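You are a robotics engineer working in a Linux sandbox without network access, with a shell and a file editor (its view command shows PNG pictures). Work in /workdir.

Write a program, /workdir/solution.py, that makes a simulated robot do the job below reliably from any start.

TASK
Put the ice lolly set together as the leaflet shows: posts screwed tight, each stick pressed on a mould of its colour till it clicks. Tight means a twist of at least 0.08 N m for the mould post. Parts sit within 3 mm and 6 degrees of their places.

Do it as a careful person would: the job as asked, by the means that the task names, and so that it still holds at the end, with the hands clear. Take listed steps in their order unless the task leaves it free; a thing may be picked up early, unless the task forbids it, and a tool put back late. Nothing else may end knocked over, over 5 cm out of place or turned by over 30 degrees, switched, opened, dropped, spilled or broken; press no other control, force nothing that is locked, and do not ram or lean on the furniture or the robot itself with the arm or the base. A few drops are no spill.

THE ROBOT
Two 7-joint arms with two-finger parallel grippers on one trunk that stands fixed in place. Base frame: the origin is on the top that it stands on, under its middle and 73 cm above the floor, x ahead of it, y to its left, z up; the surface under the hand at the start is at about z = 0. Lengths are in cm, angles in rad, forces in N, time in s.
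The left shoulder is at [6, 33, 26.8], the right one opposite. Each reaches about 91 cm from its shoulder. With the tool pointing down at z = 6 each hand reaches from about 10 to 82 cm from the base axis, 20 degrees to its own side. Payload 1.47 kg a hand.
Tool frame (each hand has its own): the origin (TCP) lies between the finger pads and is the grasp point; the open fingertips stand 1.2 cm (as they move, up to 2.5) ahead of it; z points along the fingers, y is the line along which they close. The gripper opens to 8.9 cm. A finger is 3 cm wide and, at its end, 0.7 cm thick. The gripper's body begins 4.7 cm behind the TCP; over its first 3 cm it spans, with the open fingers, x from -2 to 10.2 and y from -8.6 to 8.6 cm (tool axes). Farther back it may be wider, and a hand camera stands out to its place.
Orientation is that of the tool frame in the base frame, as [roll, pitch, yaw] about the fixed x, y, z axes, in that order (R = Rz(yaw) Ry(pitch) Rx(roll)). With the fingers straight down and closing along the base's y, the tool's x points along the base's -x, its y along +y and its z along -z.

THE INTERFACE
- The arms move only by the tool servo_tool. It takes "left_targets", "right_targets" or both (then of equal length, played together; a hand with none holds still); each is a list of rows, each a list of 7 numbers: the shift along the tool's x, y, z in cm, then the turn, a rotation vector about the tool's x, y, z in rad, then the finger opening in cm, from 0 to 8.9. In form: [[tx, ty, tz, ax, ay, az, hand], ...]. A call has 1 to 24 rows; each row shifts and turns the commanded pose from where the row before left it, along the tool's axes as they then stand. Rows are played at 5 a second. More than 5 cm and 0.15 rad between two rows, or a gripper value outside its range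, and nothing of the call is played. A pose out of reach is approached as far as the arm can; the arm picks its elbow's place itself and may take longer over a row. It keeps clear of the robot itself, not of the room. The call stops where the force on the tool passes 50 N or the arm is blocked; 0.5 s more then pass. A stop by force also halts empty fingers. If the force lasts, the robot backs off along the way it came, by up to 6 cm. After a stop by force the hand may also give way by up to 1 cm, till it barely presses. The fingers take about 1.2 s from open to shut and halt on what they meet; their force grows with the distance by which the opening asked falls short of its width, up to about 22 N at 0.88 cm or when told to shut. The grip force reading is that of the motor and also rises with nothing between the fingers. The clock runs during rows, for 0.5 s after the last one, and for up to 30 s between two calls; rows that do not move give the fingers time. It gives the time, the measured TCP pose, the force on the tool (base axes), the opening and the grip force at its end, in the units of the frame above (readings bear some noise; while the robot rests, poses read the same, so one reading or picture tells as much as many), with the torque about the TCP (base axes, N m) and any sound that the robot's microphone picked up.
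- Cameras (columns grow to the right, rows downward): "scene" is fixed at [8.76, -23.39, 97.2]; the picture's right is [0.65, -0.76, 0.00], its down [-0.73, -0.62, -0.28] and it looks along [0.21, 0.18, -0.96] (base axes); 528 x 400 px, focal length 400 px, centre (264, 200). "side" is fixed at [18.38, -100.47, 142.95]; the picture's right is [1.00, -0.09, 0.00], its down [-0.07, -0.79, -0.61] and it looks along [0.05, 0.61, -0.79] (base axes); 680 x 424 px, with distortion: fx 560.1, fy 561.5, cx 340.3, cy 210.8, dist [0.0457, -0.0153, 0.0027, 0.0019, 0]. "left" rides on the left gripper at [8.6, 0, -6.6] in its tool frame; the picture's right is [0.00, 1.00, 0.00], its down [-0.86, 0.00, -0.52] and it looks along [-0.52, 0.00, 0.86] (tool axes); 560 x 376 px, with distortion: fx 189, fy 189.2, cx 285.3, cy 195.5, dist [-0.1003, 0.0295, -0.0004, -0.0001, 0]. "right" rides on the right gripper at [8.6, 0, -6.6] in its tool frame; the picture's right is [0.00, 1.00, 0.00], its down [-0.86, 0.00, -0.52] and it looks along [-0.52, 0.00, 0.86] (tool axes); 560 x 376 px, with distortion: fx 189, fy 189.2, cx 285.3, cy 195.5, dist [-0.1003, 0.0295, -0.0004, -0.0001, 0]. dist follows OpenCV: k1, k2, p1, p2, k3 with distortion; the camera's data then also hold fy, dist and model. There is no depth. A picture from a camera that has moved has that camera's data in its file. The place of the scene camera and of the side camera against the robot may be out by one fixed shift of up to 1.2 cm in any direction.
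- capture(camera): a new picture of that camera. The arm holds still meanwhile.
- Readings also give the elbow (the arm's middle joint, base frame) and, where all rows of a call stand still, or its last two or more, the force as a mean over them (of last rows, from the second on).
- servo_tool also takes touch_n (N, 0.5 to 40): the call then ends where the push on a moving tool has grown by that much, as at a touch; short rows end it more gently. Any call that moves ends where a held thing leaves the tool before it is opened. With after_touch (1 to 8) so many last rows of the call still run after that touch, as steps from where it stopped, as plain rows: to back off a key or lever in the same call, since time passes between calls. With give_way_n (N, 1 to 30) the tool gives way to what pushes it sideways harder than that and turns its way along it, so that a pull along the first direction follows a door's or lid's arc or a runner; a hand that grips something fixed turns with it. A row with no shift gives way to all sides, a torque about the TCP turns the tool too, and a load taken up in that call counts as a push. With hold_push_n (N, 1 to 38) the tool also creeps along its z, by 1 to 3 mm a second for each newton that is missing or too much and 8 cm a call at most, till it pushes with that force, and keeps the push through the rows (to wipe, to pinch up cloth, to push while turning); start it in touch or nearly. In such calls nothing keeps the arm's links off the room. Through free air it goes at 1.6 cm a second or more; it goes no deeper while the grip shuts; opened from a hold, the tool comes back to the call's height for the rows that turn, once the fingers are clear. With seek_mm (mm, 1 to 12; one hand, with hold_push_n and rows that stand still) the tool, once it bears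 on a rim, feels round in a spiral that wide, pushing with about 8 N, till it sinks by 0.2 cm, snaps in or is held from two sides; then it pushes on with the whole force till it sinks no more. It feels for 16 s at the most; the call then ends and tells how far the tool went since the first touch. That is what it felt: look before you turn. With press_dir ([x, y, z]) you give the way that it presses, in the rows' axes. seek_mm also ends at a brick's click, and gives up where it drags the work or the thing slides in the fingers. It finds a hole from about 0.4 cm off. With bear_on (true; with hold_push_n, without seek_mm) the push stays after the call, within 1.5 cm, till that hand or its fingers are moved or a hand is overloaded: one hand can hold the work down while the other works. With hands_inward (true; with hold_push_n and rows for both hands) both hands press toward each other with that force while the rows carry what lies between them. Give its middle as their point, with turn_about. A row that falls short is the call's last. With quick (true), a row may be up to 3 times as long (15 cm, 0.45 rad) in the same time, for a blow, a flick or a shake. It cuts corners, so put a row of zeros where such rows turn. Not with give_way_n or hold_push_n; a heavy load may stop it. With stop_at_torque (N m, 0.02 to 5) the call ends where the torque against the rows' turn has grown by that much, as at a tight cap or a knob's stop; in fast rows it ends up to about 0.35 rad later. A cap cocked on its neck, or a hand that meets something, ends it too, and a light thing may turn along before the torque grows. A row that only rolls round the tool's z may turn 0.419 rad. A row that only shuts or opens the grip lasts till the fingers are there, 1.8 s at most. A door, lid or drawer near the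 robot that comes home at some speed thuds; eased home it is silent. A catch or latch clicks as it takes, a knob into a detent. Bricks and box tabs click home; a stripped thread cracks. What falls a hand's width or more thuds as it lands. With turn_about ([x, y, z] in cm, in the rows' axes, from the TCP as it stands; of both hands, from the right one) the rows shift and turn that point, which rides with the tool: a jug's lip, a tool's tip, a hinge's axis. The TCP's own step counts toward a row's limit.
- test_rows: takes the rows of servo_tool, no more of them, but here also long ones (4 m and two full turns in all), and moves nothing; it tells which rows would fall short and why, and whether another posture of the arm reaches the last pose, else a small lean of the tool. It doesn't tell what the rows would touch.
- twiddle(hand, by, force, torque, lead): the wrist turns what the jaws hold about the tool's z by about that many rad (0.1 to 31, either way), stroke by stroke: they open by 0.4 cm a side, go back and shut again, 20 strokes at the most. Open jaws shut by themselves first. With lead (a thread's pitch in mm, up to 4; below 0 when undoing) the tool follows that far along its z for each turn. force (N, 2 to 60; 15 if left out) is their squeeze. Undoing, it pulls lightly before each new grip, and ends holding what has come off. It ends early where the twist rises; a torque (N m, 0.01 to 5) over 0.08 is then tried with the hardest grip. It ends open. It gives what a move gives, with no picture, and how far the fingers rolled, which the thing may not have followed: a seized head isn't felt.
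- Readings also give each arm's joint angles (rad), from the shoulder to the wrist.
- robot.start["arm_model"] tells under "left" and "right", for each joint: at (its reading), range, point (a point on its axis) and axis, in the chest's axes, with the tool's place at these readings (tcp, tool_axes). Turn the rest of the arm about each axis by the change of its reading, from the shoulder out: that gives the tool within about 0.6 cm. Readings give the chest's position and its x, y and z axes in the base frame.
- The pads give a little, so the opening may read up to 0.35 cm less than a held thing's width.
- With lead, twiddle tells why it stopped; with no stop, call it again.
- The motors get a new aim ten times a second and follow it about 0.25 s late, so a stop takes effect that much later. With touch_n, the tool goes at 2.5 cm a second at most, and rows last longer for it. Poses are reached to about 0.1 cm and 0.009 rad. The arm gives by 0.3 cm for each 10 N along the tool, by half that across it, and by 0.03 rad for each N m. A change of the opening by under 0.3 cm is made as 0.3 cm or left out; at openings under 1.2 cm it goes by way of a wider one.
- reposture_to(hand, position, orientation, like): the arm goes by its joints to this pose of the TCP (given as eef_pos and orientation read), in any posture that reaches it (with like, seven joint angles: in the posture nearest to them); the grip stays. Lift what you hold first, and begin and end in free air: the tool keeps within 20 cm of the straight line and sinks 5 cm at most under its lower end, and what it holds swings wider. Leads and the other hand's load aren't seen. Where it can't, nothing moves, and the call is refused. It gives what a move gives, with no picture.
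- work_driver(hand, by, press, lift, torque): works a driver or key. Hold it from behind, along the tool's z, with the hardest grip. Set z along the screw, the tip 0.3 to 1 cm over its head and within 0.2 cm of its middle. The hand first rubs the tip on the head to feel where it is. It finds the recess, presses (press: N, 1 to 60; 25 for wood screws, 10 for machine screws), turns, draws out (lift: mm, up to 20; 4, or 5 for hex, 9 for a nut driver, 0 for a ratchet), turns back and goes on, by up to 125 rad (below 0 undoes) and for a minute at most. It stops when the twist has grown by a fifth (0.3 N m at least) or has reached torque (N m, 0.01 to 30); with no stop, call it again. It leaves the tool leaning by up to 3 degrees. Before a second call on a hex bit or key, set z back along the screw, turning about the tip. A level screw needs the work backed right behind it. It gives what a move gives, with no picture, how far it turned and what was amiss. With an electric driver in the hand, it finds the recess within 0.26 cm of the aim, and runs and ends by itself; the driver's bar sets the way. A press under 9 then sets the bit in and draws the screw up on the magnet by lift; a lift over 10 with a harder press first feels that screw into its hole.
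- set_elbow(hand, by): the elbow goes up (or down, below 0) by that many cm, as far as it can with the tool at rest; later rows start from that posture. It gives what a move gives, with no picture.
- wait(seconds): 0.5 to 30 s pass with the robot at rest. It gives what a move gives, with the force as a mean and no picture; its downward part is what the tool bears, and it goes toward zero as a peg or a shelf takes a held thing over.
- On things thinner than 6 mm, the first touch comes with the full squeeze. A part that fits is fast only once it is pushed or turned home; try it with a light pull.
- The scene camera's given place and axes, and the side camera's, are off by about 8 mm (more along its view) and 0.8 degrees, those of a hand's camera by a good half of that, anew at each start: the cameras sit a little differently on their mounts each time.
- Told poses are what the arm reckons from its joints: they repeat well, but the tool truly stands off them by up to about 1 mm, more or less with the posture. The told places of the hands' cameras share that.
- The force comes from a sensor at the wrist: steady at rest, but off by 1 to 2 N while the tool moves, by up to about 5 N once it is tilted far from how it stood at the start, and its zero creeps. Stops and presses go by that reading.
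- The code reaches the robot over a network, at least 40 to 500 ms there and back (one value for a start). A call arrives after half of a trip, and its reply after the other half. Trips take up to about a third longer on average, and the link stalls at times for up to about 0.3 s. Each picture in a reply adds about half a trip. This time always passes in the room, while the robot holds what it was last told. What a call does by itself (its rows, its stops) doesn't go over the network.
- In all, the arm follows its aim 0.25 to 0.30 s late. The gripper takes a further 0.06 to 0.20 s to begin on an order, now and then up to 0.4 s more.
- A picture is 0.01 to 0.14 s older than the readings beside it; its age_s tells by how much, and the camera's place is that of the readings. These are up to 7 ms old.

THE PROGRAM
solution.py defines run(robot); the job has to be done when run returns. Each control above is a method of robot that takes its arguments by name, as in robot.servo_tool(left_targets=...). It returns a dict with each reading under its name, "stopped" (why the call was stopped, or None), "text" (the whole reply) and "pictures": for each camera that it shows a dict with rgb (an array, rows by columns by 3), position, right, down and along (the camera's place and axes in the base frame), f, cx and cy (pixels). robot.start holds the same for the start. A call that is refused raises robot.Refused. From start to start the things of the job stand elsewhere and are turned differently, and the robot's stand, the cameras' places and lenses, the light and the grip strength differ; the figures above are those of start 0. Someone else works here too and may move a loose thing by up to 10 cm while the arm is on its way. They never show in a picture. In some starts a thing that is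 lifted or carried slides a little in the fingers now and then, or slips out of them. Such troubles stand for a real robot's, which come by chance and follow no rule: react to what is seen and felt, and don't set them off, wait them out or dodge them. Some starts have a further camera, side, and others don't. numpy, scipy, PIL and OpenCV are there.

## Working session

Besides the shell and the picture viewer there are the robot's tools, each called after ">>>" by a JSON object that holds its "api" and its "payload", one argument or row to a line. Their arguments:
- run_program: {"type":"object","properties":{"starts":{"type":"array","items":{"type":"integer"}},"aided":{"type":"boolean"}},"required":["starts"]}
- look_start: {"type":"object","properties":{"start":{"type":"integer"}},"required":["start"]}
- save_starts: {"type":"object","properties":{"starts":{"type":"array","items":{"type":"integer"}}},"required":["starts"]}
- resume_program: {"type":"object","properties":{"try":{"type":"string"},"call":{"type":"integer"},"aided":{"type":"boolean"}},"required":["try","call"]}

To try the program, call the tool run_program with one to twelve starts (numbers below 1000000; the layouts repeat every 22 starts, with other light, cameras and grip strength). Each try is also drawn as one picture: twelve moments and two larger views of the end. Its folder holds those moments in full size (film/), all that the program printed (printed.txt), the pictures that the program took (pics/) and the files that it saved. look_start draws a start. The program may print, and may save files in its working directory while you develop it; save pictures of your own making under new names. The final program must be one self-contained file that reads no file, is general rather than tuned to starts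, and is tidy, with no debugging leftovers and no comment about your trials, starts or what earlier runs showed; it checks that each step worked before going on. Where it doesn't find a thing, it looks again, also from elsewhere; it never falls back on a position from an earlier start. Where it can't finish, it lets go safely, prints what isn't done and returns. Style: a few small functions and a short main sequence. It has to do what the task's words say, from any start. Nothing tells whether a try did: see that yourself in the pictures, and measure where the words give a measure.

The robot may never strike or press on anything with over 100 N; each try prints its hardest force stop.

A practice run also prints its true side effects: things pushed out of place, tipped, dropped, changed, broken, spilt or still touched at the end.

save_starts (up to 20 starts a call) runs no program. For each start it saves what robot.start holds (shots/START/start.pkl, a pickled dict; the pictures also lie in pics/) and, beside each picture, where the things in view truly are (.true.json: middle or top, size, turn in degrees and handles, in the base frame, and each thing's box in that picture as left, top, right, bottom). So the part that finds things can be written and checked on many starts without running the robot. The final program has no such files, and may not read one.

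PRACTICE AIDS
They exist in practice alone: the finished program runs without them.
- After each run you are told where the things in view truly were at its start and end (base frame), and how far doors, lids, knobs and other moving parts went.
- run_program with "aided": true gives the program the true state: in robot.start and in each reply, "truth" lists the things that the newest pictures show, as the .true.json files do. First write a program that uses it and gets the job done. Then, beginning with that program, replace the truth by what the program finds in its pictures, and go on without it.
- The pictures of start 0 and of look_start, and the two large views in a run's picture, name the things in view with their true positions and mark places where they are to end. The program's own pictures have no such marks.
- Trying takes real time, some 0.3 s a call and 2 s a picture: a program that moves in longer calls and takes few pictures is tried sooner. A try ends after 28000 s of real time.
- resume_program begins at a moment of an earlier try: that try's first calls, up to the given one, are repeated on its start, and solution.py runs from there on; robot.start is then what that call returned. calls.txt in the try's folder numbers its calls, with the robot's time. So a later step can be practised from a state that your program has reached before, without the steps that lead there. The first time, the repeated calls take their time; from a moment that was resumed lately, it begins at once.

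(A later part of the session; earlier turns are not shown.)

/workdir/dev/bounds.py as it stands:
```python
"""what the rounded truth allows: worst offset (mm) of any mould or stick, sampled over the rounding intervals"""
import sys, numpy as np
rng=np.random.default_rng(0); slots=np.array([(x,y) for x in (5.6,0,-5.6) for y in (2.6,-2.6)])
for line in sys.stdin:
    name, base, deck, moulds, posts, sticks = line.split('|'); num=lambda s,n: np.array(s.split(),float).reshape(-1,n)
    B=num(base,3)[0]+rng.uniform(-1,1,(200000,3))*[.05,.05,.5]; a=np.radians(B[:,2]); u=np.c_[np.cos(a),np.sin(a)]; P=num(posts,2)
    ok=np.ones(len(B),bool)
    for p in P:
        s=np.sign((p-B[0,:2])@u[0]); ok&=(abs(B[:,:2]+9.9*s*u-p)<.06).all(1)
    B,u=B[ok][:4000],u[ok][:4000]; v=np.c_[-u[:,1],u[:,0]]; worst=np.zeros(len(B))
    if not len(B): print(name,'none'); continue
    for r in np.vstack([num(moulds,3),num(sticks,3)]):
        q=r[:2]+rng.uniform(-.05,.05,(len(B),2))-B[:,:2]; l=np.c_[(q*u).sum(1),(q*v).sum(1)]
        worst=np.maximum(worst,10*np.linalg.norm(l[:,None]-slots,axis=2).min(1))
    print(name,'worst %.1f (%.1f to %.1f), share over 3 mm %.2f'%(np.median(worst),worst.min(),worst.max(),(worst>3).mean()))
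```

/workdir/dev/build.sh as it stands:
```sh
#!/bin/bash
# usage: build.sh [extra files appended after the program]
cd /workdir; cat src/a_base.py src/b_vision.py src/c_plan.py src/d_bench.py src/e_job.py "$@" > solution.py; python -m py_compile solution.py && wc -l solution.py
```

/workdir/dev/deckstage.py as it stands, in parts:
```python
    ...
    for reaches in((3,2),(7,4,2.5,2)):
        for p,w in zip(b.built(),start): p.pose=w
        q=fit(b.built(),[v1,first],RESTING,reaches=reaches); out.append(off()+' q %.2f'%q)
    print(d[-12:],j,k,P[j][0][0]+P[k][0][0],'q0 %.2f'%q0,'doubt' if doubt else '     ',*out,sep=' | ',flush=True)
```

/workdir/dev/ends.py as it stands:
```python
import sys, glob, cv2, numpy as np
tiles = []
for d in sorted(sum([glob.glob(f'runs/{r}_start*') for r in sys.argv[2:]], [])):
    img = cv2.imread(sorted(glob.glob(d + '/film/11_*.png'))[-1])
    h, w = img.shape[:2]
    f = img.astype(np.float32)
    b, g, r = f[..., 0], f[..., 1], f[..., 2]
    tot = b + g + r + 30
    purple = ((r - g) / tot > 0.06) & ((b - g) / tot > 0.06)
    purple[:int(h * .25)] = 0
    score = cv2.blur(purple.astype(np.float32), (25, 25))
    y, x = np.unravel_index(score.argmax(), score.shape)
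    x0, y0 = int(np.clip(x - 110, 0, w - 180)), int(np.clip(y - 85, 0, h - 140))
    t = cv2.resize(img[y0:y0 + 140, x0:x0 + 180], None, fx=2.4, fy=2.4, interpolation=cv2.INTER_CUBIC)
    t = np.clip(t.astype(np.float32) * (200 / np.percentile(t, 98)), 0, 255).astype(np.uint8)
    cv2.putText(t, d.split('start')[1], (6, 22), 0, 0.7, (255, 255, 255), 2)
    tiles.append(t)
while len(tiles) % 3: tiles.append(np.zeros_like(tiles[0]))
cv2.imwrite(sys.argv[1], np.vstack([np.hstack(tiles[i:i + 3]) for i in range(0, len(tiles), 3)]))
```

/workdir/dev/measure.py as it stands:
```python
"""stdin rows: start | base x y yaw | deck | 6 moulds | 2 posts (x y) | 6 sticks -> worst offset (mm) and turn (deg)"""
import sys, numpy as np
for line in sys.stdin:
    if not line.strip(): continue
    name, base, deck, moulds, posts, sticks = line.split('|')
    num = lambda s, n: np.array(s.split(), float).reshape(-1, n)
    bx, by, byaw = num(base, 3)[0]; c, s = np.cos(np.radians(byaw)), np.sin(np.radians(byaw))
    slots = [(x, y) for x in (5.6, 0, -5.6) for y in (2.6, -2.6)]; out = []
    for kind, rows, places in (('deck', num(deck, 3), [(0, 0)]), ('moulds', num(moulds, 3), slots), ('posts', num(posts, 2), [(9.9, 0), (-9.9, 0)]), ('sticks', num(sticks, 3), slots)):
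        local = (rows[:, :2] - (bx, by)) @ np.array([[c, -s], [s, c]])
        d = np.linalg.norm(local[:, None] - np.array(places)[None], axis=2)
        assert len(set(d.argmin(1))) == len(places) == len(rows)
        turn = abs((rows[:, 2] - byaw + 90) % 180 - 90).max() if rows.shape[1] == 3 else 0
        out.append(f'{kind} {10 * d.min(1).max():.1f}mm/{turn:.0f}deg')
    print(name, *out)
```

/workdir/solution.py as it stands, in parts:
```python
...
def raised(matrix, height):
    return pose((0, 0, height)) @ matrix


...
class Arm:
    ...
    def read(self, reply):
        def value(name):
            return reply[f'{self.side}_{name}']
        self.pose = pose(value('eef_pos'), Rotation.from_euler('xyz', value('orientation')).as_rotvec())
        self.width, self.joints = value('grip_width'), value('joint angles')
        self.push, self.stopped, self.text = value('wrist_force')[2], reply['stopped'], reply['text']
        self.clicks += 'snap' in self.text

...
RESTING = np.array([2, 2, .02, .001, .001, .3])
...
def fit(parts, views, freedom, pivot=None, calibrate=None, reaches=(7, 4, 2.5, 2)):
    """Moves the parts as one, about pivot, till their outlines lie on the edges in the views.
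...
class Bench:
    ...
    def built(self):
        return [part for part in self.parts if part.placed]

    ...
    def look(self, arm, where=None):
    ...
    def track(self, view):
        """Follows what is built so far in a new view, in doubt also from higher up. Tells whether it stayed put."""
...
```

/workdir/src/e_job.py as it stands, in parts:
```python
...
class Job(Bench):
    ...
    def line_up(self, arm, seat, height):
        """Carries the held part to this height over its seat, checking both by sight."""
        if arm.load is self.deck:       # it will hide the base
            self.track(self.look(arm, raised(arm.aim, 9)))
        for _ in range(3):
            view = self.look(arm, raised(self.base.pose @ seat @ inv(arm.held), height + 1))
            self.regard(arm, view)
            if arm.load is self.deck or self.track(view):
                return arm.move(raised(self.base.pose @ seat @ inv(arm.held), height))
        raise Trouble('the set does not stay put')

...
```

```bash
cd /workdir && python - <<'E'
p='src/e_job.py'
s=open(p).read()
a="""        if arm.load is self.deck:       # it will hide the base
            self.track(self.look(arm, raised(arm.aim, 9)))
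"""
b="""        if arm.load is self.deck:       # it hides a part of the base now, and later all of it
            self.track(self.look(arm, raised(arm.aim, 9)))
            fit(self.built(), self.sights, RESTING)
"""
assert a in s
open(p,'w').write(s.replace(a,b))
p='dev/deckstage.py'
s=open(p).read()
s=s.replace("        for p,w in zip(b.built(),start): p.pose=w\n","")
open(p,'w').write(s)
E
dev/build.sh; (python dev/deckstage.py 0 > /tmp/ds0.txt 2>&1 &) ; python dev/deckstage.py 1 > /tmp/ds1.txt 2>&1; sleep 6; sort /tmp/ds0.txt /tmp/ds1.txt | cut -d'|' -f1,6,8,9; diff old/solution_089.py solution.py; awk 'length>120' solution.py; md5sum solution.py; cp solution.py old/solution_090.py; cp -r src old/src_090; grep -n -i -E "start [0-9]|trial|run [0-9]|debug|todo|open\(|pickle|truth" solution.py
```

```text
1314 solution.py
081_start240 |       | [-0.4  0.4]  0.12 deg q 0.79 | [-0.5  0.4]  0.16 deg q 0.80
081_start241 |       | [-0.8  0.2]  0.02 deg q 0.81 | [-0.8  0.3] -0.01 deg q 0.84
081_start242 |       | [-0.   0.2]  0.19 deg q 0.83 | [0.1 0.1]  0.16 deg q 0.83
081_start243 |       | [-1.2  0.1]  0.20 deg q 0.88 | [-1.1  0.1]  0.18 deg q 0.88
081_start244 |       | [0.2 0. ]  0.09 deg q 0.85 | [ 0.2 -0.1]  0.09 deg q 0.86
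081_start245 |       | [-0.3  0.1]  0.09 deg q 0.68 | [-0.4  0.2]  0.06 deg q 0.72
082_start246 |       | [-0.3  0.1] -0.01 deg q 0.85 | [-0.3  0.1] -0.01 deg q 0.86
082_start247 |       | [-0.6  0.9]  0.40 deg q 0.70 | [-0.6  0.8]  0.37 deg q 0.70
082_start248 |       | [0.4 0.1] -0.02 deg q 0.71 | [0.4 0. ] -0.04 deg q 0.73
082_start249 |       | [0.  0.2]  0.31 deg q 0.74 | [0.  0.2]  0.30 deg q 0.75
082_start250 |       | [0.5 0.1]  0.20 deg q 0.81 | [0.6 0.1]  0.20 deg q 0.83
082_start252 |       | [0.1 0.3]  0.33 deg q 0.73 | [ 0.2 -0.1]  0.09 deg q 0.71
082_start253 |       | [-0.4  0.2] -0.09 deg q 0.78 | [-0.6  0.4] -0.08 deg q 0.82
082_start254 | doubt | [-0.4  0.6]  0.08 deg q 0.66 | [-0.5 -0. ]  0.04 deg q 0.65
083_start246 |       | [-0.8 -0. ]  0.03 deg q 0.82 | [-0.8 -0. ]  0.03 deg q 0.82
083_start255 |       | [2.2 0.3]  0.05 deg q 0.75 | [2.1 0.3]  0.04 deg q 0.75
083_start256 |       | [-0.5  0.1]  0.01 deg q 0.88 | [-0.5  0.2]  0.04 deg q 0.90
083_start257 |       | [1.5 0.4]  0.35 deg q 0.69 | [1.4 0.3]  0.30 deg q 0.71
083_start258 |       | [0.2 0.4]  0.38 deg q 0.77 | [0.3 0.4]  0.27 deg q 0.82
083_start259 |       | [-2.1 -0. ] -0.40 deg q 0.75 | [-2.1 -0.2] -0.36 deg q 0.77
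089_start260 |       | [1.  0.5]  0.40 deg q 0.79 | [1.  0.5]  0.37 deg q 0.82
089_start261 |       | [-0.   0.1]  0.03 deg q 0.74 | [-0.4  0.2]  0.04 deg q 0.78
089_start262 | doubt | [0.7 2.6]  1.47 deg q 0.45 | [0.3 0.1]  0.13 deg q 0.67
089_start263 |       | [-0.6  0.1] -0.01 deg q 0.74 | [-0.6  0.1] -0.03 deg q 0.74
089_start264 |       | [-0.6  0.3]  0.03 deg q 0.83 | [-0.6  0.3] -0.03 deg q 0.84
089_start265 |       | [0.  0.7]  0.29 deg q 0.84 | [0.  0.7]  0.26 deg q 0.85
089_start266 | doubt | [-0.2  1.1] -0.21 deg q 0.76 | [-1.   0.5]  0.01 deg q 0.78
089_start267 |       | [-0.7  0.2]  0.08 deg q 0.75 | [-0.7  0.2]  0.07 deg q 0.77
089_start268 |       | [-0.3  0.1] -0.01 deg q 0.87 | [-0.3  0.2] -0.01 deg q 0.88
089_start269 |       | [0.6 0.5]  0.32 deg q 0.64 | [0.6 0.4]  0.29 deg q 0.66
089_start270 |       | [-0.4  0.1] -0.05 deg q 0.79 | [-0.5  0.1] -0.06 deg q 0.81
089_start273 |       | [0.5 0.3]  0.34 deg q 0.76 | [0.5 0.3]  0.28 deg q 0.77
999c999
<         if arm.load is self.deck:       # it will hide the base
---
>         if arm.load is self.deck:       # it hides a part of the base now, and later all of it
1000a1001
>             fit(self.built(), self.sights, RESTING)
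fcc3de32bd12e07aaf841f96527f44c1  solution.py
```

>>> {"api": "run_program", "payload": {
  "starts": [271,272,274,275,276,277,278,279,280,281,283,284]
}}

```text
start 271: the program ran to its end; ended at 761 s after 464 calls; force stops 0; side effects: none; picture: runs/090_start271/film.png
truly, at the start (base frame, cm): mould base middle [22.7, -20.9, 1.0], turned -85.0 degrees; mould deck middle [41.6, -23.4, 2.2], turned -90.0 degrees; lolly mould middle [11.3, -3.1, 4.8], turned -84.0 degrees; lolly mould middle [16.3, 6.5, 4.8], turned -84.0 degrees; lolly mould middle [10.4, 5.8, 4.8], turned -84.0 degrees; lolly mould middle [23.3, -1.8, 4.8], turned -84.0 degrees; lolly mould middle [22.3, 7.1, 4.8], turned -84.0 degrees; lolly mould middle [17.3, -2.5, 4.8], turned -84.0 degrees; mould post middle [39.1, -8.5, 3.7], turned 111.0 degrees; mould post middle [38.8, -42.4, 3.7], turned 95.0 degrees; lolly stick middle [30.1, -39.8, 5.9], turned -90.0 degrees; lolly stick middle [24.0, -48.8, 5.9], turned -90.0 degrees; lolly stick middle [30.0, -48.8, 5.9], turned -90.0 degrees; lolly stick middle [18.1, -39.8, 5.9], turned -90.0 degrees; lolly stick middle [18.0, -48.8, 5.9], turned -90.0 degrees; lolly stick middle [24.1, -39.8, 5.9], turned -90.0 degrees
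truly, at the end (base frame, cm): mould base middle [24.9, -20.0, 1.0], turned -78.0 degrees; mould deck middle [24.9, -20.0, 7.2], turned -78.0 degrees; lolly mould middle [26.2, -14.0, 5.6], turned -78.0 degrees; lolly mould middle [21.1, -15.1, 5.6], turned -78.0 degrees; lolly mould middle [22.4, -20.6, 5.6], turned -78.0 degrees; lolly mould middle [27.5, -19.4, 5.6], turned -78.0 degrees; lolly mould middle [23.5, -26.1, 5.6], turned -77.0 degrees; lolly mould middle [28.7, -25.0, 5.6], turned -78.0 degrees; mould post middle [22.8, -10.4, 4.5], turned 146.0 degrees; mould post middle [27.0, -29.7, 4.5], turned 106.0 degrees; lolly stick middle [21.2, -15.1, 9.3], turned -78.0 degrees; lolly stick middle [26.2, -13.9, 9.3], turned -78.0 degrees; lolly stick middle [22.4, -20.7, 9.3], turned -78.0 degrees; lolly stick middle [27.5, -19.5, 9.3], turned -78.0 degrees; lolly stick middle [23.6, -26.2, 9.3], turned -78.0 degrees; lolly stick middle [28.7, -25.0, 9.3], turned -78.0 degrees

start 272: the program ran to its end; ended at 826 s after 481 calls; force stops 0; side effects: none; picture: runs/090_start272/film.png
truly, at the start (base frame, cm): mould base middle [24.3, -32.7, 1.0], turned -102.0 degrees; mould deck middle [43.3, -31.0, 2.2], turned -91.0 degrees; lolly mould middle [18.6, -9.6, 4.8], turned -102.0 degrees; lolly mould middle [26.4, -2.1, 4.8], turned -102.0 degrees; lolly mould middle [20.5, -0.8, 4.8], turned -102.0 degrees; lolly mould middle [30.3, -12.2, 4.8], turned -102.0 degrees; lolly mould middle [32.2, -3.4, 4.8], turned -102.0 degrees; lolly mould middle [24.4, -10.9, 4.8], turned -102.0 degrees; mould post middle [40.9, -6.8, 3.7], turned 66.0 degrees; mould post middle [47.4, -46.9, 3.7], turned 87.0 degrees; lolly stick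 middle [26.1, -52.2, 5.9], turned -96.0 degrees; lolly stick middle [19.2, -60.6, 5.9], turned -96.0 degrees; lolly stick middle [25.2, -61.1, 5.9], turned -96.0 degrees; lolly stick middle [14.2, -51.0, 5.9], turned -96.0 degrees; lolly stick middle [13.3, -60.0, 5.9], turned -96.0 degrees; lolly stick middle [20.1, -51.6, 5.9], turned -96.0 degrees
truly, at the end (base frame, cm): mould base middle [26.7, -32.9, 1.0], turned -93.0 degrees; mould deck middle [26.7, -32.9, 7.2], turned -93.0 degrees; lolly mould middle [24.4, -27.1, 5.6], turned -93.0 degrees; lolly mould middle [29.6, -27.4, 5.6], turned -93.0 degrees; lolly mould middle [24.1, -32.7, 5.6], turned -91.0 degrees; lolly mould middle [29.3, -33.0, 5.6], turned -95.0 degrees; lolly mould middle [23.8, -38.4, 5.6], turned -93.0 degrees; lolly mould middle [29.1, -38.6, 5.6], turned -93.0 degrees; mould post middle [27.2, -23.0, 4.5], turned 43.0 degrees; mould post middle [26.2, -42.8, 4.5], turned 58.0 degrees; lolly stick middle [29.6, -27.5, 9.3], turned -94.0 degrees; lolly stick middle [24.4, -27.2, 9.3], turned -93.0 degrees; lolly stick middle [24.1, -32.8, 9.3], turned -93.0 degrees; lolly stick middle [29.3, -33.1, 9.3], turned -96.0 degrees; lolly stick middle [29.1, -38.7, 9.3], turned -93.0 degrees; lolly stick middle [23.8, -38.5, 9.3], turned -94.0 degrees

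start 274: the program ran to its end; ended at 913 s after 495 calls; force stops 0; side effects: none; picture: runs/090_start274/film.png
truly, at the start (base frame, cm): mould base middle [22.5, -35.3, 1.0], turned -94.0 degrees; mould deck middle [37.3, -36.0, 2.2], turned -87.0 degrees; lolly mould middle [15.7, -16.1, 4.8], turned -87.0 degrees; lolly mould middle [21.3, -6.9, 4.8], turned -87.0 degrees; lolly mould middle [15.3, -7.1, 4.8], turned -87.0 degrees; lolly mould middle [27.7, -15.6, 4.8], turned -87.0 degrees; lolly mould middle [27.3, -6.6, 4.8], turned -87.0 degrees; lolly mould middle [21.7, -15.9, 4.8], turned -87.0 degrees; mould post middle [39.5, -15.7, 3.7], turned 108.0 degrees; mould post middle [35.6, -56.0, 3.7], turned 92.0 degrees; lolly stick middle [17.1, -55.3, 5.9], turned -98.0 degrees; lolly stick middle [9.9, -63.4, 5.9], turned -98.0 degrees; lolly stick middle [15.9, -64.2, 5.9], turned -98.0 degrees; lolly stick middle [5.2, -53.7, 5.9], turned -98.0 degrees; lolly stick middle [4.0, -62.6, 5.9], turned -98.0 degrees; lolly stick middle [11.1, -54.5, 5.9], turned -98.0 degrees
truly, at the end (base frame, cm): mould base middle [24.6, -34.6, 1.0], turned -88.0 degrees; mould deck middle [24.7, -34.6, 7.2], turned -88.0 degrees; lolly mould middle [27.0, -28.9, 5.6], turned -88.0 degrees; lolly mould middle [21.9, -29.2, 5.6], turned -88.0 degrees; lolly mould middle [27.3, -34.5, 5.6], turned -90.0 degrees; lolly mould middle [22.0, -34.8, 5.6], turned -89.0 degrees; lolly mould middle [22.3, -40.2, 5.6], turned -89.0 degrees; lolly mould middle [27.5, -40.2, 5.6], turned -88.0 degrees; mould post middle [24.2, -24.7, 4.5], turned 98.0 degrees; mould post middle [25.0, -44.5, 4.5], turned 78.0 degrees; lolly stick middle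 [27.0, -28.9, 9.3], turned -88.0 degrees; lolly stick middle [21.9, -29.1, 9.3], turned -88.0 degrees; lolly stick middle [27.3, -34.4, 9.3], turned -88.0 degrees; lolly stick middle [22.0, -34.7, 9.3], turned -90.0 degrees; lolly stick middle [27.5, -40.1, 9.3], turned -88.0 degrees; lolly stick middle [22.3, -40.3, 9.3], turned -88.0 degrees

start 275: the program ran to its end; ended at 901 s after 501 calls; force stops 0; side effects: none; picture: runs/090_start275/film.png
truly, at the start (base frame, cm): mould base middle [22.1, -0.4, 1.0], turned -89.0 degrees; mould deck middle [41.3, -2.5, 2.2], turned -79.0 degrees; lolly mould middle [23.4, 19.2, 4.8], turned -99.0 degrees; lolly mould middle [30.7, 27.2, 4.8], turned -99.0 degrees; lolly mould middle [24.8, 28.1, 4.8], turned -99.0 degrees; lolly mould middle [35.2, 17.4, 4.8], turned -99.0 degrees; lolly mould middle [36.6, 26.3, 4.8], turned -99.0 degrees; lolly mould middle [29.3, 18.3, 4.8], turned -99.0 degrees; mould post middle [47.4, 13.4, 3.7], turned 79.0 degrees; mould post middle [42.1, -20.0, 3.7], turned 121.0 degrees; lolly stick middle [32.6, -21.8, 5.9], turned -79.0 degrees; lolly stick middle [28.5, -31.7, 5.9], turned -79.0 degrees; lolly stick middle [34.4, -30.6, 5.9], turned -79.0 degrees; lolly stick middle [20.9, -24.0, 5.9], turned -79.0 degrees; lolly stick middle [22.6, -32.9, 5.9], turned -79.0 degrees; lolly stick middle [26.8, -22.9, 5.9], turned -79.0 degrees
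truly, at the end (base frame, cm): mould base middle [24.1, -1.6, 1.0], turned -86.0 degrees; mould deck middle [24.1, -1.6, 7.2], turned -86.0 degrees; lolly mould middle [26.3, 4.1, 5.6], turned -86.0 degrees; lolly mould middle [21.2, 3.8, 5.6], turned -87.0 degrees; lolly mould middle [26.8, -1.4, 5.6], turned -86.0 degrees; lolly mould middle [21.5, -1.9, 5.6], turned -86.0 degrees; lolly mould middle [21.9, -7.5, 5.6], turned -86.0 degrees; lolly mould middle [27.1, -7.0, 5.6], turned -86.0 degrees; mould post middle [23.4, 8.3, 4.5], turned 87.0 degrees; mould post middle [24.7, -11.4, 4.5], turned 165.0 degrees; lolly stick middle [26.3, 4.2, 9.4], turned -86.0 degrees; lolly stick middle [21.2, 3.9, 9.3], turned -87.0 degrees; lolly stick middle [26.8, -1.5, 9.3], turned -87.0 degrees; lolly stick middle [21.5, -1.9, 9.3], turned -86.0 degrees; lolly stick middle [27.1, -7.1, 9.3], turned -86.0 degrees; lolly stick middle [21.9, -7.4, 9.3], turned -87.0 degrees

start 276: the program ran to its end; ended at 778 s after 491 calls; force stops 0; side effects: none; picture: runs/090_start276/film.png
truly, at the start (base frame, cm): mould base middle [23.2, -33.7, 1.0], turned -60.0 degrees; mould deck middle [41.5, -29.2, 2.2], turned -92.0 degrees; lolly mould middle [15.6, -6.2, 4.8], turned -99.0 degrees; lolly mould middle [23.0, 1.7, 4.8], turned -99.0 degrees; lolly mould middle [17.0, 2.6, 4.8], turned -99.0 degrees; lolly mould middle [27.4, -8.2, 4.8], turned -99.0 degrees; lolly mould middle [28.9, 0.7, 4.8], turned -99.0 degrees; lolly mould middle [21.5, -7.2, 4.8], turned -99.0 degrees; mould post middle [43.9, -14.0, 3.7], turned 89.0 degrees; mould post middle [41.6, -46.2, 3.7], turned 59.0 degrees; lolly stick middle [23.1, -53.7, 5.9],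 turned -84.0 degrees; lolly stick middle [18.1, -63.2, 5.9], turned -84.0 degrees; lolly stick middle [24.0, -62.6, 5.9], turned -84.0 degrees; lolly stick middle [11.2, -54.9, 5.9], turned -84.0 degrees; lolly stick middle [12.1, -63.8, 5.9], turned -84.0 degrees; lolly stick middle [17.1, -54.3, 5.9], turned -84.0 degrees
truly, at the end (base frame, cm): mould base middle [27.6, -32.1, 1.0], turned -69.0 degrees; mould deck middle [27.6, -32.1, 7.2], turned -69.0 degrees; lolly mould middle [28.0, -25.9, 5.6], turned -67.0 degrees; lolly mould middle [23.1, -27.9, 5.6], turned -69.0 degrees; lolly mould middle [25.0, -33.0, 5.6], turned 111.0 degrees; lolly mould middle [30.1, -31.3, 5.6], turned -69.0 degrees; lolly mould middle [32.0, -36.5, 5.6], turned 109.0 degrees; lolly mould middle [27.2, -38.3, 5.6], turned 111.0 degrees; mould post middle [24.1, -22.8, 4.5], turned 94.0 degrees; mould post middle [31.1, -41.4, 4.5], turned 65.0 degrees; lolly stick middle [23.1, -27.8, 9.3], turned -69.0 degrees; lolly stick middle [28.0, -25.9, 9.3], turned -70.0 degrees; lolly stick middle [30.1, -31.3, 9.3], turned -69.0 degrees; lolly stick middle [25.1, -33.1, 9.3], turned -70.0 degrees; lolly stick middle [32.0, -36.5, 9.3], turned -69.0 degrees; lolly stick middle [27.2, -38.2, 9.3], turned -69.0 degrees

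start 277: the program ran to its end; ended at 758 s after 485 calls; force stops 0; side effects: none; picture: runs/090_start277/film.png
truly, at the start (base frame, cm): mould base middle [22.7, -23.2, 1.0], turned -100.0 degrees; mould deck middle [40.8, -22.3, 2.2], turned -88.0 degrees; lolly mould middle [14.9, 0.9, 4.8], turned -70.0 degrees; lolly mould middle [17.5, 11.4, 4.8], turned -70.0 degrees; lolly mould middle [11.9, 9.4, 4.8], turned -70.0 degrees; lolly mould middle [26.2, 5.0, 4.8], turned -70.0 degrees; lolly mould middle [23.1, 13.5, 4.8], turned -70.0 degrees; lolly mould middle [20.6, 3.0, 4.8], turned -70.0 degrees; mould post middle [44.8, -1.2, 3.7], turned 82.0 degrees; mould post middle [46.4, -41.1, 3.7], turned 79.0 degrees; lolly stick middle [29.7, -41.9, 5.9], turned -86.0 degrees; lolly stick middle [24.4, -51.3, 5.9], turned -86.0 degrees; lolly stick middle [30.4, -50.9, 5.9], turned -86.0 degrees; lolly stick middle [17.7, -42.7, 5.9], turned -86.0 degrees; lolly stick middle [18.4, -51.7, 5.9], turned -86.0 degrees; lolly stick middle [23.7, -42.3, 5.9], turned -86.0 degrees
truly, at the end (base frame, cm): mould base middle [27.0, -22.9, 1.0], turned -78.0 degrees; mould deck middle [27.0, -22.9, 7.2], turned -78.0 degrees; lolly mould middle [23.3, -18.1, 5.6], turned -78.0 degrees; lolly mould middle [28.2, -16.9, 5.6], turned -78.0 degrees; lolly mould middle [29.5, -22.4, 5.6], turned -76.0 degrees; lolly mould middle [24.4, -23.4, 5.6], turned -78.0 degrees; lolly mould middle [30.7, -27.9, 5.6], turned -76.0 degrees; lolly mould middle [25.7, -29.1, 5.6], turned -77.0 degrees; mould post middle [24.9, -13.2, 4.5], turned 126.0 degrees; mould post middle [29.1, -32.5, 4.5], turned 95.0 degrees; lolly stick middle [28.2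, -16.8, 9.3], turned -79.0 degrees; lolly stick middle [23.3, -18.0, 9.3], turned -78.0 degrees; lolly stick middle [24.4, -23.3, 9.3], turned -78.0 degrees; lolly stick middle [29.4, -22.3, 9.3], turned -76.0 degrees; lolly stick middle [30.6, -27.9, 9.3], turned -76.0 degrees; lolly stick middle [25.7, -28.9, 9.3], turned -77.0 degrees

start 278: the program ran to its end; ended at 690 s after 447 calls; force stops 0; side effects: none; picture: runs/090_start278/film.png
truly, at the start (base frame, cm): mould base middle [29.4, 0.5, 1.0], turned -92.0 degrees; mould deck middle [43.0, -1.0, 2.2], turned -90.0 degrees; lolly mould middle [19.1, 20.5, 4.8], turned -100.0 degrees; lolly mould middle [26.6, 28.3, 4.8], turned -100.0 degrees; lolly mould middle [20.7, 29.4, 4.8], turned -100.0 degrees; lolly mould middle [30.9, 18.4, 4.8], turned -100.0 degrees; lolly mould middle [32.5, 27.2, 4.8], turned -100.0 degrees; lolly mould middle [25.0, 19.5, 4.8], turned -100.0 degrees; mould post middle [47.1, 16.9, 3.7], turned 62.0 degrees; mould post middle [35.5, -15.6, 3.7], turned 101.0 degrees; lolly stick middle [33.1, -22.2, 5.9], turned -80.0 degrees; lolly stick middle [28.8, -32.1, 5.9], turned -80.0 degrees; lolly stick middle [34.7, -31.1, 5.9], turned -80.0 degrees; lolly stick middle [21.3, -24.3, 5.9], turned -80.0 degrees; lolly stick middle [22.9, -33.2, 5.9], turned -80.0 degrees; lolly stick middle [27.2, -23.3, 5.9], turned -80.0 degrees
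truly, at the end (base frame, cm): mould base middle [31.1, -0.2, 1.0], turned -87.0 degrees; mould deck middle [31.1, -0.2, 7.2], turned -87.0 degrees; lolly mould middle [33.4, 5.5, 5.6], turned -87.0 degrees; lolly mould middle [28.2, 5.2, 5.6], turned -87.0 degrees; lolly mould middle [33.7, -0.1, 5.6], turned -88.0 degrees; lolly mould middle [28.6, -0.5, 5.6], turned -87.0 degrees; lolly mould middle [28.8, -6.0, 5.6], turned -87.0 degrees; lolly mould middle [34.0, -5.7, 5.6], turned -87.0 degrees; mould post middle [30.6, 9.7, 4.5], turned 61.0 degrees; mould post middle [31.6, -10.1, 4.5], turned 124.0 degrees; lolly stick middle [28.2, 5.3, 9.3], turned -87.0 degrees; lolly stick middle [33.4, 5.6, 9.3], turned -87.0 degrees; lolly stick middle [28.6, -0.4, 9.3], turned -87.0 degrees; lolly stick middle [33.7, -0.1, 9.3], turned -86.0 degrees; lolly stick middle [34.0, -5.6, 9.3], turned -87.0 degrees; lolly stick middle [28.8, -5.9, 9.3], turned -87.0 degrees

start 279: the program ran to its end; ended at 913 s after 447 calls; force stops 0; side effects: none; picture: runs/090_start279/film.png
truly, at the start (base frame, cm): mould base middle [27.5, -11.6, 1.0], turned -83.0 degrees; mould deck middle [42.6, -10.6, 2.2], turned -93.0 degrees; lolly mould middle [14.7, 16.5, 4.8], turned -126.0 degrees; lolly mould middle [24.9, 20.2, 4.8], turned -126.0 degrees; lolly mould middle [20.0, 23.8, 4.8], turned -126.0 degrees; lolly mould middle [24.4, 9.4, 4.8], turned -126.0 degrees; lolly mould middle [29.7, 16.7, 4.8], turned -126.0 degrees; lolly mould middle [19.5, 13.0, 4.8], turned -126.0 degrees; mould post middle [36.8, 15.3, 3.7], turned 105.0 degrees; mould post middle [47.4, -25.1, 3.7], turned 108.0 degrees; lolly stick middle [32.8, -33.4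, 5.9], turned -99.0 degrees; lolly stick middle [25.5, -41.3, 5.9], turned -99.0 degrees; lolly stick middle [31.4, -42.2, 5.9], turned -99.0 degrees; lolly stick middle [21.0, -31.5, 5.9], turned -99.0 degrees; lolly stick middle [19.6, -40.4, 5.9], turned -99.0 degrees; lolly stick middle [26.9, -32.4, 5.9], turned -99.0 degrees
truly, at the end (base frame, cm): mould base middle [28.7, -11.8, 1.0], turned -73.0 degrees; mould deck middle [28.7, -11.9, 7.2], turned -73.0 degrees; lolly mould middle [29.5, -5.8, 5.6], turned -74.0 degrees; lolly mould middle [24.6, -7.3, 5.6], turned -73.0 degrees; lolly mould middle [31.2, -11.2, 5.6], turned -72.0 degrees; lolly mould middle [26.2, -12.7, 5.6], turned -73.0 degrees; lolly mould middle [27.8, -18.0, 5.6], turned -72.0 degrees; lolly mould middle [32.8, -16.4, 5.6], turned -73.0 degrees; mould post middle [25.9, -2.3, 4.5], turned 89.0 degrees; mould post middle [31.6, -21.3, 4.5], turned 152.0 degrees; lolly stick middle [24.6, -7.2, 9.3], turned -74.0 degrees; lolly stick middle [29.5, -5.7, 9.3], turned -74.0 degrees; lolly stick middle [26.2, -12.7, 9.3], turned -73.0 degrees; lolly stick middle [31.2, -11.2, 9.3], turned -74.0 degrees; lolly stick middle [32.8, -16.4, 9.3], turned -73.0 degrees; lolly stick middle [27.8, -18.1, 9.3], turned -73.0 degrees

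start 280: the program ran to its end; ended at 787 s after 450 calls; force stops 0; side effects: none; picture: runs/090_start280/film.png
truly, at the start (base frame, cm): mould base middle [21.8, -10.2, 1.0], turned -82.0 degrees; mould deck middle [38.3, -9.5, 2.2], turned -94.0 degrees; lolly mould middle [13.7, 11.6, 4.8], turned -87.0 degrees; lolly mould middle [19.2, 20.9, 4.8], turned -87.0 degrees; lolly mould middle [13.2, 20.5, 4.8], turned -87.0 degrees; lolly mould middle [25.7, 12.2, 4.8], turned -87.0 degrees; lolly mould middle [25.2, 21.2, 4.8], turned -87.0 degrees; lolly mould middle [19.7, 11.9, 4.8], turned -87.0 degrees; mould post middle [46.4, 8.7, 3.7], turned 109.0 degrees; mould post middle [43.3, -32.5, 3.7], turned 94.0 degrees; lolly stick middle [30.3, -29.1, 5.9], turned -77.0 degrees; lolly stick middle [26.4, -39.2, 5.9], turned -77.0 degrees; lolly stick middle [32.3, -37.8, 5.9], turned -77.0 degrees; lolly stick middle [18.6, -31.7, 5.9], turned -77.0 degrees; lolly stick middle [20.5, -40.5, 5.9], turned -77.0 degrees; lolly stick middle [24.4, -30.4, 5.9], turned -77.0 degrees
truly, at the end (base frame, cm): mould base middle [23.1, -10.1, 1.0], turned -78.0 degrees; mould deck middle [23.1, -10.1, 7.2], turned -78.0 degrees; lolly mould middle [19.4, -5.2, 5.6], turned -78.0 degrees; lolly mould middle [24.4, -4.3, 5.6], turned -78.0 degrees; lolly mould middle [25.6, -9.6, 5.6], turned -80.0 degrees; lolly mould middle [20.5, -10.7, 5.6], turned -78.0 degrees; lolly mould middle [26.7, -15.1, 5.6], turned -78.0 degrees; lolly mould middle [21.6, -16.2, 5.6], turned -78.0 degrees; mould post middle [21.1, -0.4, 4.5], turned 104.0 degrees; mould post middle [25.1, -19.8, 4.5], turned 156.0 degrees; lolly stick middle [19.3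, -5.1, 9.3], turned -78.0 degrees; lolly stick middle [24.4, -4.2, 9.4], turned -78.0 degrees; lolly stick middle [20.4, -10.6, 9.3], turned -79.0 degrees; lolly stick middle [25.6, -9.6, 9.3], turned -77.0 degrees; lolly stick middle [26.7, -15.2, 9.3], turned -79.0 degrees; lolly stick middle [21.7, -16.3, 9.3], turned -78.0 degrees

start 281: the program ran to its end; ended at 710 s after 501 calls; force stops 0; side effects: none; picture: runs/090_start281/film.png
truly, at the start (base frame, cm): mould base middle [24.6, 2.4, 1.0], turned -124.0 degrees; mould deck middle [43.8, 0.1, 2.2], turned -85.0 degrees; lolly mould middle [15.3, 24.3, 4.8], turned -105.0 degrees; lolly mould middle [23.4, 31.4, 4.8], turned -105.0 degrees; lolly mould middle [17.6, 32.9, 4.8], turned -105.0 degrees; lolly mould middle [26.8, 21.1, 4.8], turned -105.0 degrees; lolly mould middle [29.2, 29.8, 4.8], turned -105.0 degrees; lolly mould middle [21.0, 22.7, 4.8], turned -105.0 degrees; mould post middle [39.5, 20.1, 3.7], turned 106.0 degrees; mould post middle [42.9, -20.7, 3.7], turned 77.0 degrees; lolly stick middle [30.0, -25.8, 5.9], turned -97.0 degrees; lolly stick middle [22.9, -34.0, 5.9], turned -97.0 degrees; lolly stick middle [28.9, -34.7, 5.9], turned -97.0 degrees; lolly stick middle [18.1, -24.3, 5.9], turned -97.0 degrees; lolly stick middle [17.0, -33.2, 5.9], turned -97.0 degrees; lolly stick middle [24.1, -25.0, 5.9], turned -97.0 degrees
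truly, at the end (base frame, cm): mould base middle [25.3, 3.0, 1.0], turned -117.0 degrees; mould deck middle [25.3, 2.9, 7.2], turned -117.0 degrees; lolly mould middle [25.4, 9.0, 5.6], turned -116.0 degrees; lolly mould middle [30.2, 6.7, 5.6], turned -116.0 degrees; lolly mould middle [27.6, 1.6, 5.6], turned -116.0 degrees; lolly mould middle [23.0, 4.1, 5.6], turned -117.0 degrees; lolly mould middle [20.4, -1.0, 5.6], turned -115.0 degrees; lolly mould middle [25.1, -3.3, 5.6], turned -115.0 degrees; mould post middle [29.8, 11.8, 4.5], turned 106.0 degrees; mould post middle [20.9, -5.9, 4.5], turned 109.0 degrees; lolly stick middle [30.3, 6.8, 9.3], turned -117.0 degrees; lolly stick middle [25.5, 9.0, 9.3], turned 64.0 degrees; lolly stick middle [27.6, 1.7, 9.3], turned -116.0 degrees; lolly stick middle [23.0, 4.0, 9.3], turned 63.0 degrees; lolly stick middle [25.2, -3.2, 9.3], turned -116.0 degrees; lolly stick middle [20.4, -1.0, 9.3], turned -114.0 degrees

start 283: the program ran to its end; ended at 720 s after 455 calls; force stops 0; side effects: none; picture: runs/090_start283/film.png
truly, at the start (base frame, cm): mould base middle [24.3, -0.8, 1.0], turned -90.0 degrees; mould deck middle [40.7, -1.0, 2.2], turned -81.0 degrees; lolly mould middle [21.2, 19.9, 4.8], turned -102.0 degrees; lolly mould middle [29.0, 27.4, 4.8], turned -102.0 degrees; lolly mould middle [23.1, 28.6, 4.8], turned -102.0 degrees; lolly mould middle [32.9, 17.3, 4.8], turned -102.0 degrees; lolly mould middle [34.9, 26.1, 4.8], turned -102.0 degrees; lolly mould middle [27.1, 18.6, 4.8], turned -102.0 degrees; mould post middle [44.7, 21.1, 3.7], turned 108.0 degrees; mould post middle [38.3, -16.4, 3.7], turned 84.0 degrees; lolly stick middle [30.9, -23.3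, 5.9], turned -66.0 degrees; lolly stick middle [29.0, -33.9, 5.9], turned -66.0 degrees; lolly stick middle [34.5, -31.5, 5.9], turned -66.0 degrees; lolly stick middle [19.9, -28.1, 5.9], turned -66.0 degrees; lolly stick middle [23.5, -36.3, 5.9], turned -66.0 degrees; lolly stick middle [25.4, -25.7, 5.9], turned -66.0 degrees
truly, at the end (base frame, cm): mould base middle [24.8, -1.3, 1.0], turned -88.0 degrees; mould deck middle [24.7, -1.4, 7.2], turned -87.0 degrees; lolly mould middle [27.0, 4.2, 5.6], turned -88.0 degrees; lolly mould middle [21.9, 4.0, 5.6], turned -88.0 degrees; lolly mould middle [27.3, -1.4, 5.6], turned -88.0 degrees; lolly mould middle [22.2, -1.5, 5.6], turned -87.0 degrees; lolly mould middle [22.3, -7.2, 5.6], turned -87.0 degrees; lolly mould middle [27.5, -7.0, 5.6], turned -87.0 degrees; mould post middle [24.4, 8.6, 4.5], turned 91.0 degrees; mould post middle [25.2, -11.2, 4.5], turned 82.0 degrees; lolly stick middle [27.0, 4.3, 9.3], turned -87.0 degrees; lolly stick middle [21.9, 4.0, 9.3], turned -87.0 degrees; lolly stick middle [22.2, -1.5, 9.3], turned -88.0 degrees; lolly stick middle [27.3, -1.3, 9.3], turned -88.0 degrees; lolly stick middle [27.5, -6.9, 9.3], turned -88.0 degrees; lolly stick middle [22.4, -7.2, 9.3], turned -88.0 degrees

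start 284: the program ran to its end; ended at 706 s after 450 calls; force stops 0; side effects: none; picture: runs/090_start284/film.png
truly, at the start (base frame, cm): mould base middle [23.9, 2.8, 1.0], turned -120.0 degrees; mould deck middle [43.4, -1.5, 2.2], turned -94.0 degrees; lolly mould middle [16.4, 23.5, 4.8], turned -92.0 degrees; lolly mould middle [22.7, 32.3, 4.8], turned -92.0 degrees; lolly mould middle [16.7, 32.5, 4.8], turned -92.0 degrees; lolly mould middle [28.4, 23.1, 4.8], turned -92.0 degrees; lolly mould middle [28.7, 32.1, 4.8], turned -92.0 degrees; lolly mould middle [22.4, 23.3, 4.8], turned -92.0 degrees; mould post middle [40.8, 13.8, 3.7], turned 53.0 degrees; mould post middle [48.3, -18.6, 3.7], turned 76.0 degrees; lolly stick middle [29.3, -23.3, 5.9], turned -58.0 degrees; lolly stick middle [29.0, -34.1, 5.9], turned -58.0 degrees; lolly stick middle [34.1, -31.0, 5.9], turned -58.0 degrees; lolly stick middle [19.1, -29.7, 5.9], turned -58.0 degrees; lolly stick middle [23.9, -37.3, 5.9], turned -58.0 degrees; lolly stick middle [24.2, -26.5, 5.9], turned -58.0 degrees
truly, at the end (base frame, cm): mould base middle [24.4, 3.1, 1.0], turned -113.0 degrees; mould deck middle [24.4, 3.1, 7.2], turned -113.0 degrees; lolly mould middle [24.3, 9.2, 5.6], turned -113.0 degrees; lolly mould middle [29.1, 7.2, 5.6], turned -114.0 degrees; lolly mould middle [26.8, 2.1, 5.6], turned -113.0 degrees; lolly mould middle [22.0, 4.1, 5.6], turned -112.0 degrees; lolly mould middle [19.8, -1.0, 5.6], turned -113.0 degrees; lolly mould middle [24.6, -3.1, 5.6], turned -115.0 degrees; mould post middle [28.3, 12.2, 4.5], turned 60.0 degrees; mould post middle [20.5, -6.0, 4.5], turned 142.0 degrees; lolly stick middle [29.1, 7.3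, 9.3], turned -115.0 degrees; lolly stick middle [24.3, 9.3, 9.3], turned 67.0 degrees; lolly stick middle [22.1, 4.0, 9.3], turned 67.0 degrees; lolly stick middle [26.9, 2.2, 9.3], turned -114.0 degrees; lolly stick middle [19.8, -1.0, 9.3], turned 66.0 degrees; lolly stick middle [24.6, -3.0, 9.3], turned -114.0 degrees
```

```bash
cd /workdir; md5sum solution.py runs/090_start271/solution.py old/solution_090.py; for d in runs/090_start*; do echo "$d waits=$(grep -c wait $d/calls.txt) captures=$(grep -c capture $d/calls.txt) printed=$(wc -c < $d/printed.txt)"; done
cat > dev/ends6.txt <<'E'
271|24.9 -20.0 -78|24.9 -20.0 -78|26.2 -14.0 -78 21.1 -15.1 -78 22.4 -20.6 -78 27.5 -19.4 -78 23.5 -26.1 -77 28.7 -25.0 -78|22.8 -10.4 27.0 -29.7|21.2 -15.1 -78 26.2 -13.9 -78 22.4 -20.7 -78 27.5 -19.5 -78 23.6 -26.2 -78 28.7 -25.0 -78
272|26.7 -32.9 -93|26.7 -32.9 -93|24.4 -27.1 -93 29.6 -27.4 -93 24.1 -32.7 -91 29.3 -33.0 -95 23.8 -38.4 -93 29.1 -38.6 -93|27.2 -23.0 26.2 -42.8|29.6 -27.5 -94 24.4 -27.2 -93 24.1 -32.8 -93 29.3 -33.1 -96 29.1 -38.7 -93 23.8 -38.5 -94
274|24.6 -34.6 -88|24.7 -34.6 -88|27.0 -28.9 -88 21.9 -29.2 -88 27.3 -34.5 -90 22.0 -34.8 -89 22.3 -40.2 -89 27.5 -40.2 -88|24.2 -24.7 25.0 -44.5|27.0 -28.9 -88 21.9 -29.1 -88 27.3 -34.4 -88 22.0 -34.7 -90 27.5 -40.1 -88 22.3 -40.3 -88
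275|24.1 -1.6 -86|24.1 -1.6 -86|26.3 4.1 -86 21.2 3.8 -87 26.8 -1.4 -86 21.5 -1.9 -86 21.9 -7.5 -86 27.1 -7.0 -86|23.4 8.3 24.7 -11.4|26.3 4.2 -86 21.2 3.9 -87 26.8 -1.5 -87 21.5 -1.9 -86 27.1 -7.1 -86 21.9 -7.4 -87
276|27.6 -32.1 -69|27.6 -32.1 -69|28.0 -25.9 -67 23.1 -27.9 -69 25.0 -33.0 111 30.1 -31.3 -69 32.0 -36.5 109 27.2 -38.3 111|24.1 -22.8 31.1 -41.4|23.1 -27.8 -69 28.0 -25.9 -70 30.1 -31.3 -69 25.1 -33.1 -70 32.0 -36.5 -69 27.2 -38.2 -69
277|27.0 -22.9 -78|27.0 -22.9 -78|23.3 -18.1 -78 28.2 -16.9 -78 29.5 -22.4 -76 24.4 -23.4 -78 30.7 -27.9 -76 25.7 -29.1 -77|24.9 -13.2 29.1 -32.5|28.2 -16.8 -79 23.3 -18.0 -78 24.4 -23.3 -78 29.4 -22.3 -76 30.6 -27.9 -76 25.7 -28.9 -77
278|31.1 -0.2 -87|31.1 -0.2 -87|33.4 5.5 -87 28.2 5.2 -87 33.7 -0.1 -88 28.6 -0.5 -87 28.8 -6.0 -87 34.0 -5.7 -87|30.6 9.7 31.6 -10.1|28.2 5.3 -87 33.4 5.6 -87 28.6 -0.4 -87 33.7 -0.1 -86 34.0 -5.6 -87 28.8 -5.9 -87
279|28.7 -11.8 -73|28.7 -11.9 -73|29.5 -5.8 -74 24.6 -7.3 -73 31.2 -11.2 -72 26.2 -12.7 -73 27.8 -18.0 -72 32.8 -16.4 -73|25.9 -2.3 31.6 -21.3|24.6 -7.2 -74 29.5 -5.7 -74 26.2 -12.7 -73 31.2 -11.2 -74 32.8 -16.4 -73 27.8 -18.1 -73
280|23.1 -10.1 -78|23.1 -10.1 -78|19.4 -5.2 -78 24.4 -4.3 -78 25.6 -9.6 -80 20.5 -10.7 -78 26.7 -15.1 -78 21.6 -16.2 -78|21.1 -0.4 25.1 -19.8|19.3 -5.1 -78 24.4 -4.2 -78 20.4 -10.6 -79 25.6 -9.6 -77 26.7 -15.2 -79 21.7 -16.3 -78
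281|25.3 3.0 -117|25.3 2.9 -117|25.4 9.0 -116 30.2 6.7 -116 27.6 1.6 -116 23.0 4.1 -117 20.4 -1.0 -115 25.1 -3.3 -115|29.8 11.8 20.9 -5.9|30.3 6.8 -117 25.5 9.0 64 27.6 1.7 -116 23.0 4.0 63 25.2 -3.2 -116 20.4 -1.0 -114
283|24.8 -1.3 -88|24.7 -1.4 -87|27.0 4.2 -88 21.9 4.0 -88 27.3 -1.4 -88 22.2 -1.5 -87 22.3 -7.2 -87 27.5 -7.0 -87|24.4 8.6 25.2 -11.2|27.0 4.3 -87 21.9 4.0 -87 22.2 -1.5 -88 27.3 -1.3 -88 27.5 -6.9 -88 22.4 -7.2 -88
284|24.4 3.1 -113|24.4 3.1 -113|24.3 9.2 -113 29.1 7.2 -114 26.8 2.1 -113 22.0 4.1 -112 19.8 -1.0 -113 24.6 -3.1 -115|28.3 12.2 20.5 -6.0|29.1 7.3 -115 24.3 9.3 67 22.1 4.0 67 26.9 2.2 -114 19.8 -1.0 66 24.6 -3.0 -114
E
python dev/measure.py < dev/ends6.txt; python dev/bounds.py < dev/ends6.txt; python dev/ends.py v/ends090.png 090
```

```text
fcc3de32bd12e07aaf841f96527f44c1  solution.py
fcc3de32bd12e07aaf841f96527f44c1  runs/090_start271/solution.py
fcc3de32bd12e07aaf841f96527f44c1  old/solution_090.py
runs/090_start271 waits=6 captures=69 printed=0
runs/090_start272 waits=6 captures=73 printed=0
runs/090_start274 waits=6 captures=74 printed=0
runs/090_start275 waits=6 captures=75 printed=0
runs/090_start276 waits=6 captures=74 printed=0
runs/090_start277 waits=6 captures=73 printed=0
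runs/090_start278 waits=6 captures=64 printed=0
runs/090_start279 waits=6 captures=66 printed=0
runs/090_start280 waits=6 captures=66 printed=0
runs/090_start281 waits=6 captures=68 printed=0
runs/090_start283 waits=6 captures=65 printed=0
runs/090_start284 waits=6 captures=66 printed=0
271 deck 0.0mm/0deg moulds 1.1mm/1deg posts 0.9mm/0deg sticks 2.0mm/0deg
272 deck 0.0mm/0deg moulds 1.0mm/2deg posts 0.2mm/0deg sticks 1.4mm/3deg
274 deck 1.0mm/0deg moulds 1.4mm/2deg posts 0.5mm/0deg sticks 1.5mm/2deg
275 deck 0.0mm/0deg moulds 1.3mm/1deg posts 1.2mm/0deg sticks 1.3mm/1deg
276 deck 0.0mm/0deg moulds 1.8mm/2deg posts 0.7mm/0deg sticks 1.5mm/1deg
277 deck 0.0mm/0deg moulds 2.0mm/2deg posts 0.9mm/0deg sticks 2.0mm/2deg
278 deck 0.0mm/0deg moulds 1.9mm/1deg posts 0.2mm/0deg sticks 1.2mm/1deg
279 deck 1.0mm/0deg moulds 1.6mm/1deg posts 1.0mm/0deg sticks 1.9mm/1deg
280 deck 0.0mm/0deg moulds 2.3mm/2deg posts 0.6mm/0deg sticks 2.0mm/1deg
281 deck 1.0mm/0deg moulds 2.2mm/2deg posts 1.2mm/0deg sticks 2.0mm/3deg
283 deck 1.4mm/1deg moulds 2.8mm/1deg posts 0.5mm/0deg sticks 2.3mm/1deg
284 deck 0.0mm/0deg moulds 1.3mm/2deg posts 0.3mm/0deg sticks 1.6mm/2deg
271 worst 1.7 (1.0 to 2.5), share over 3 mm 0.00
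272 worst 1.6 (0.9 to 2.5), share over 3 mm 0.00
274 worst 1.8 (1.1 to 2.8), share over 3 mm 0.00
275 worst 2.1 (1.3 to 2.8), share over 3 mm 0.00
276 worst 1.9 (1.2 to 2.7), share over 3 mm 0.00
277 worst 2.3 (1.5 to 3.1), share over 3 mm 0.00
278 worst 2.0 (1.0 to 3.2), share over 3 mm 0.00
279 worst 2.1 (1.2 to 3.0), share over 3 mm 0.00
280 worst 2.5 (1.4 to 3.6), share over 3 mm 0.07
281 worst 2.3 (1.5 to 3.1), share over 3 mm 0.00
283 worst 2.8 (1.8 to 3.8), share over 3 mm 0.31
284 worst 1.9 (1.0 to 2.9), share over 3 mm 0.00
```

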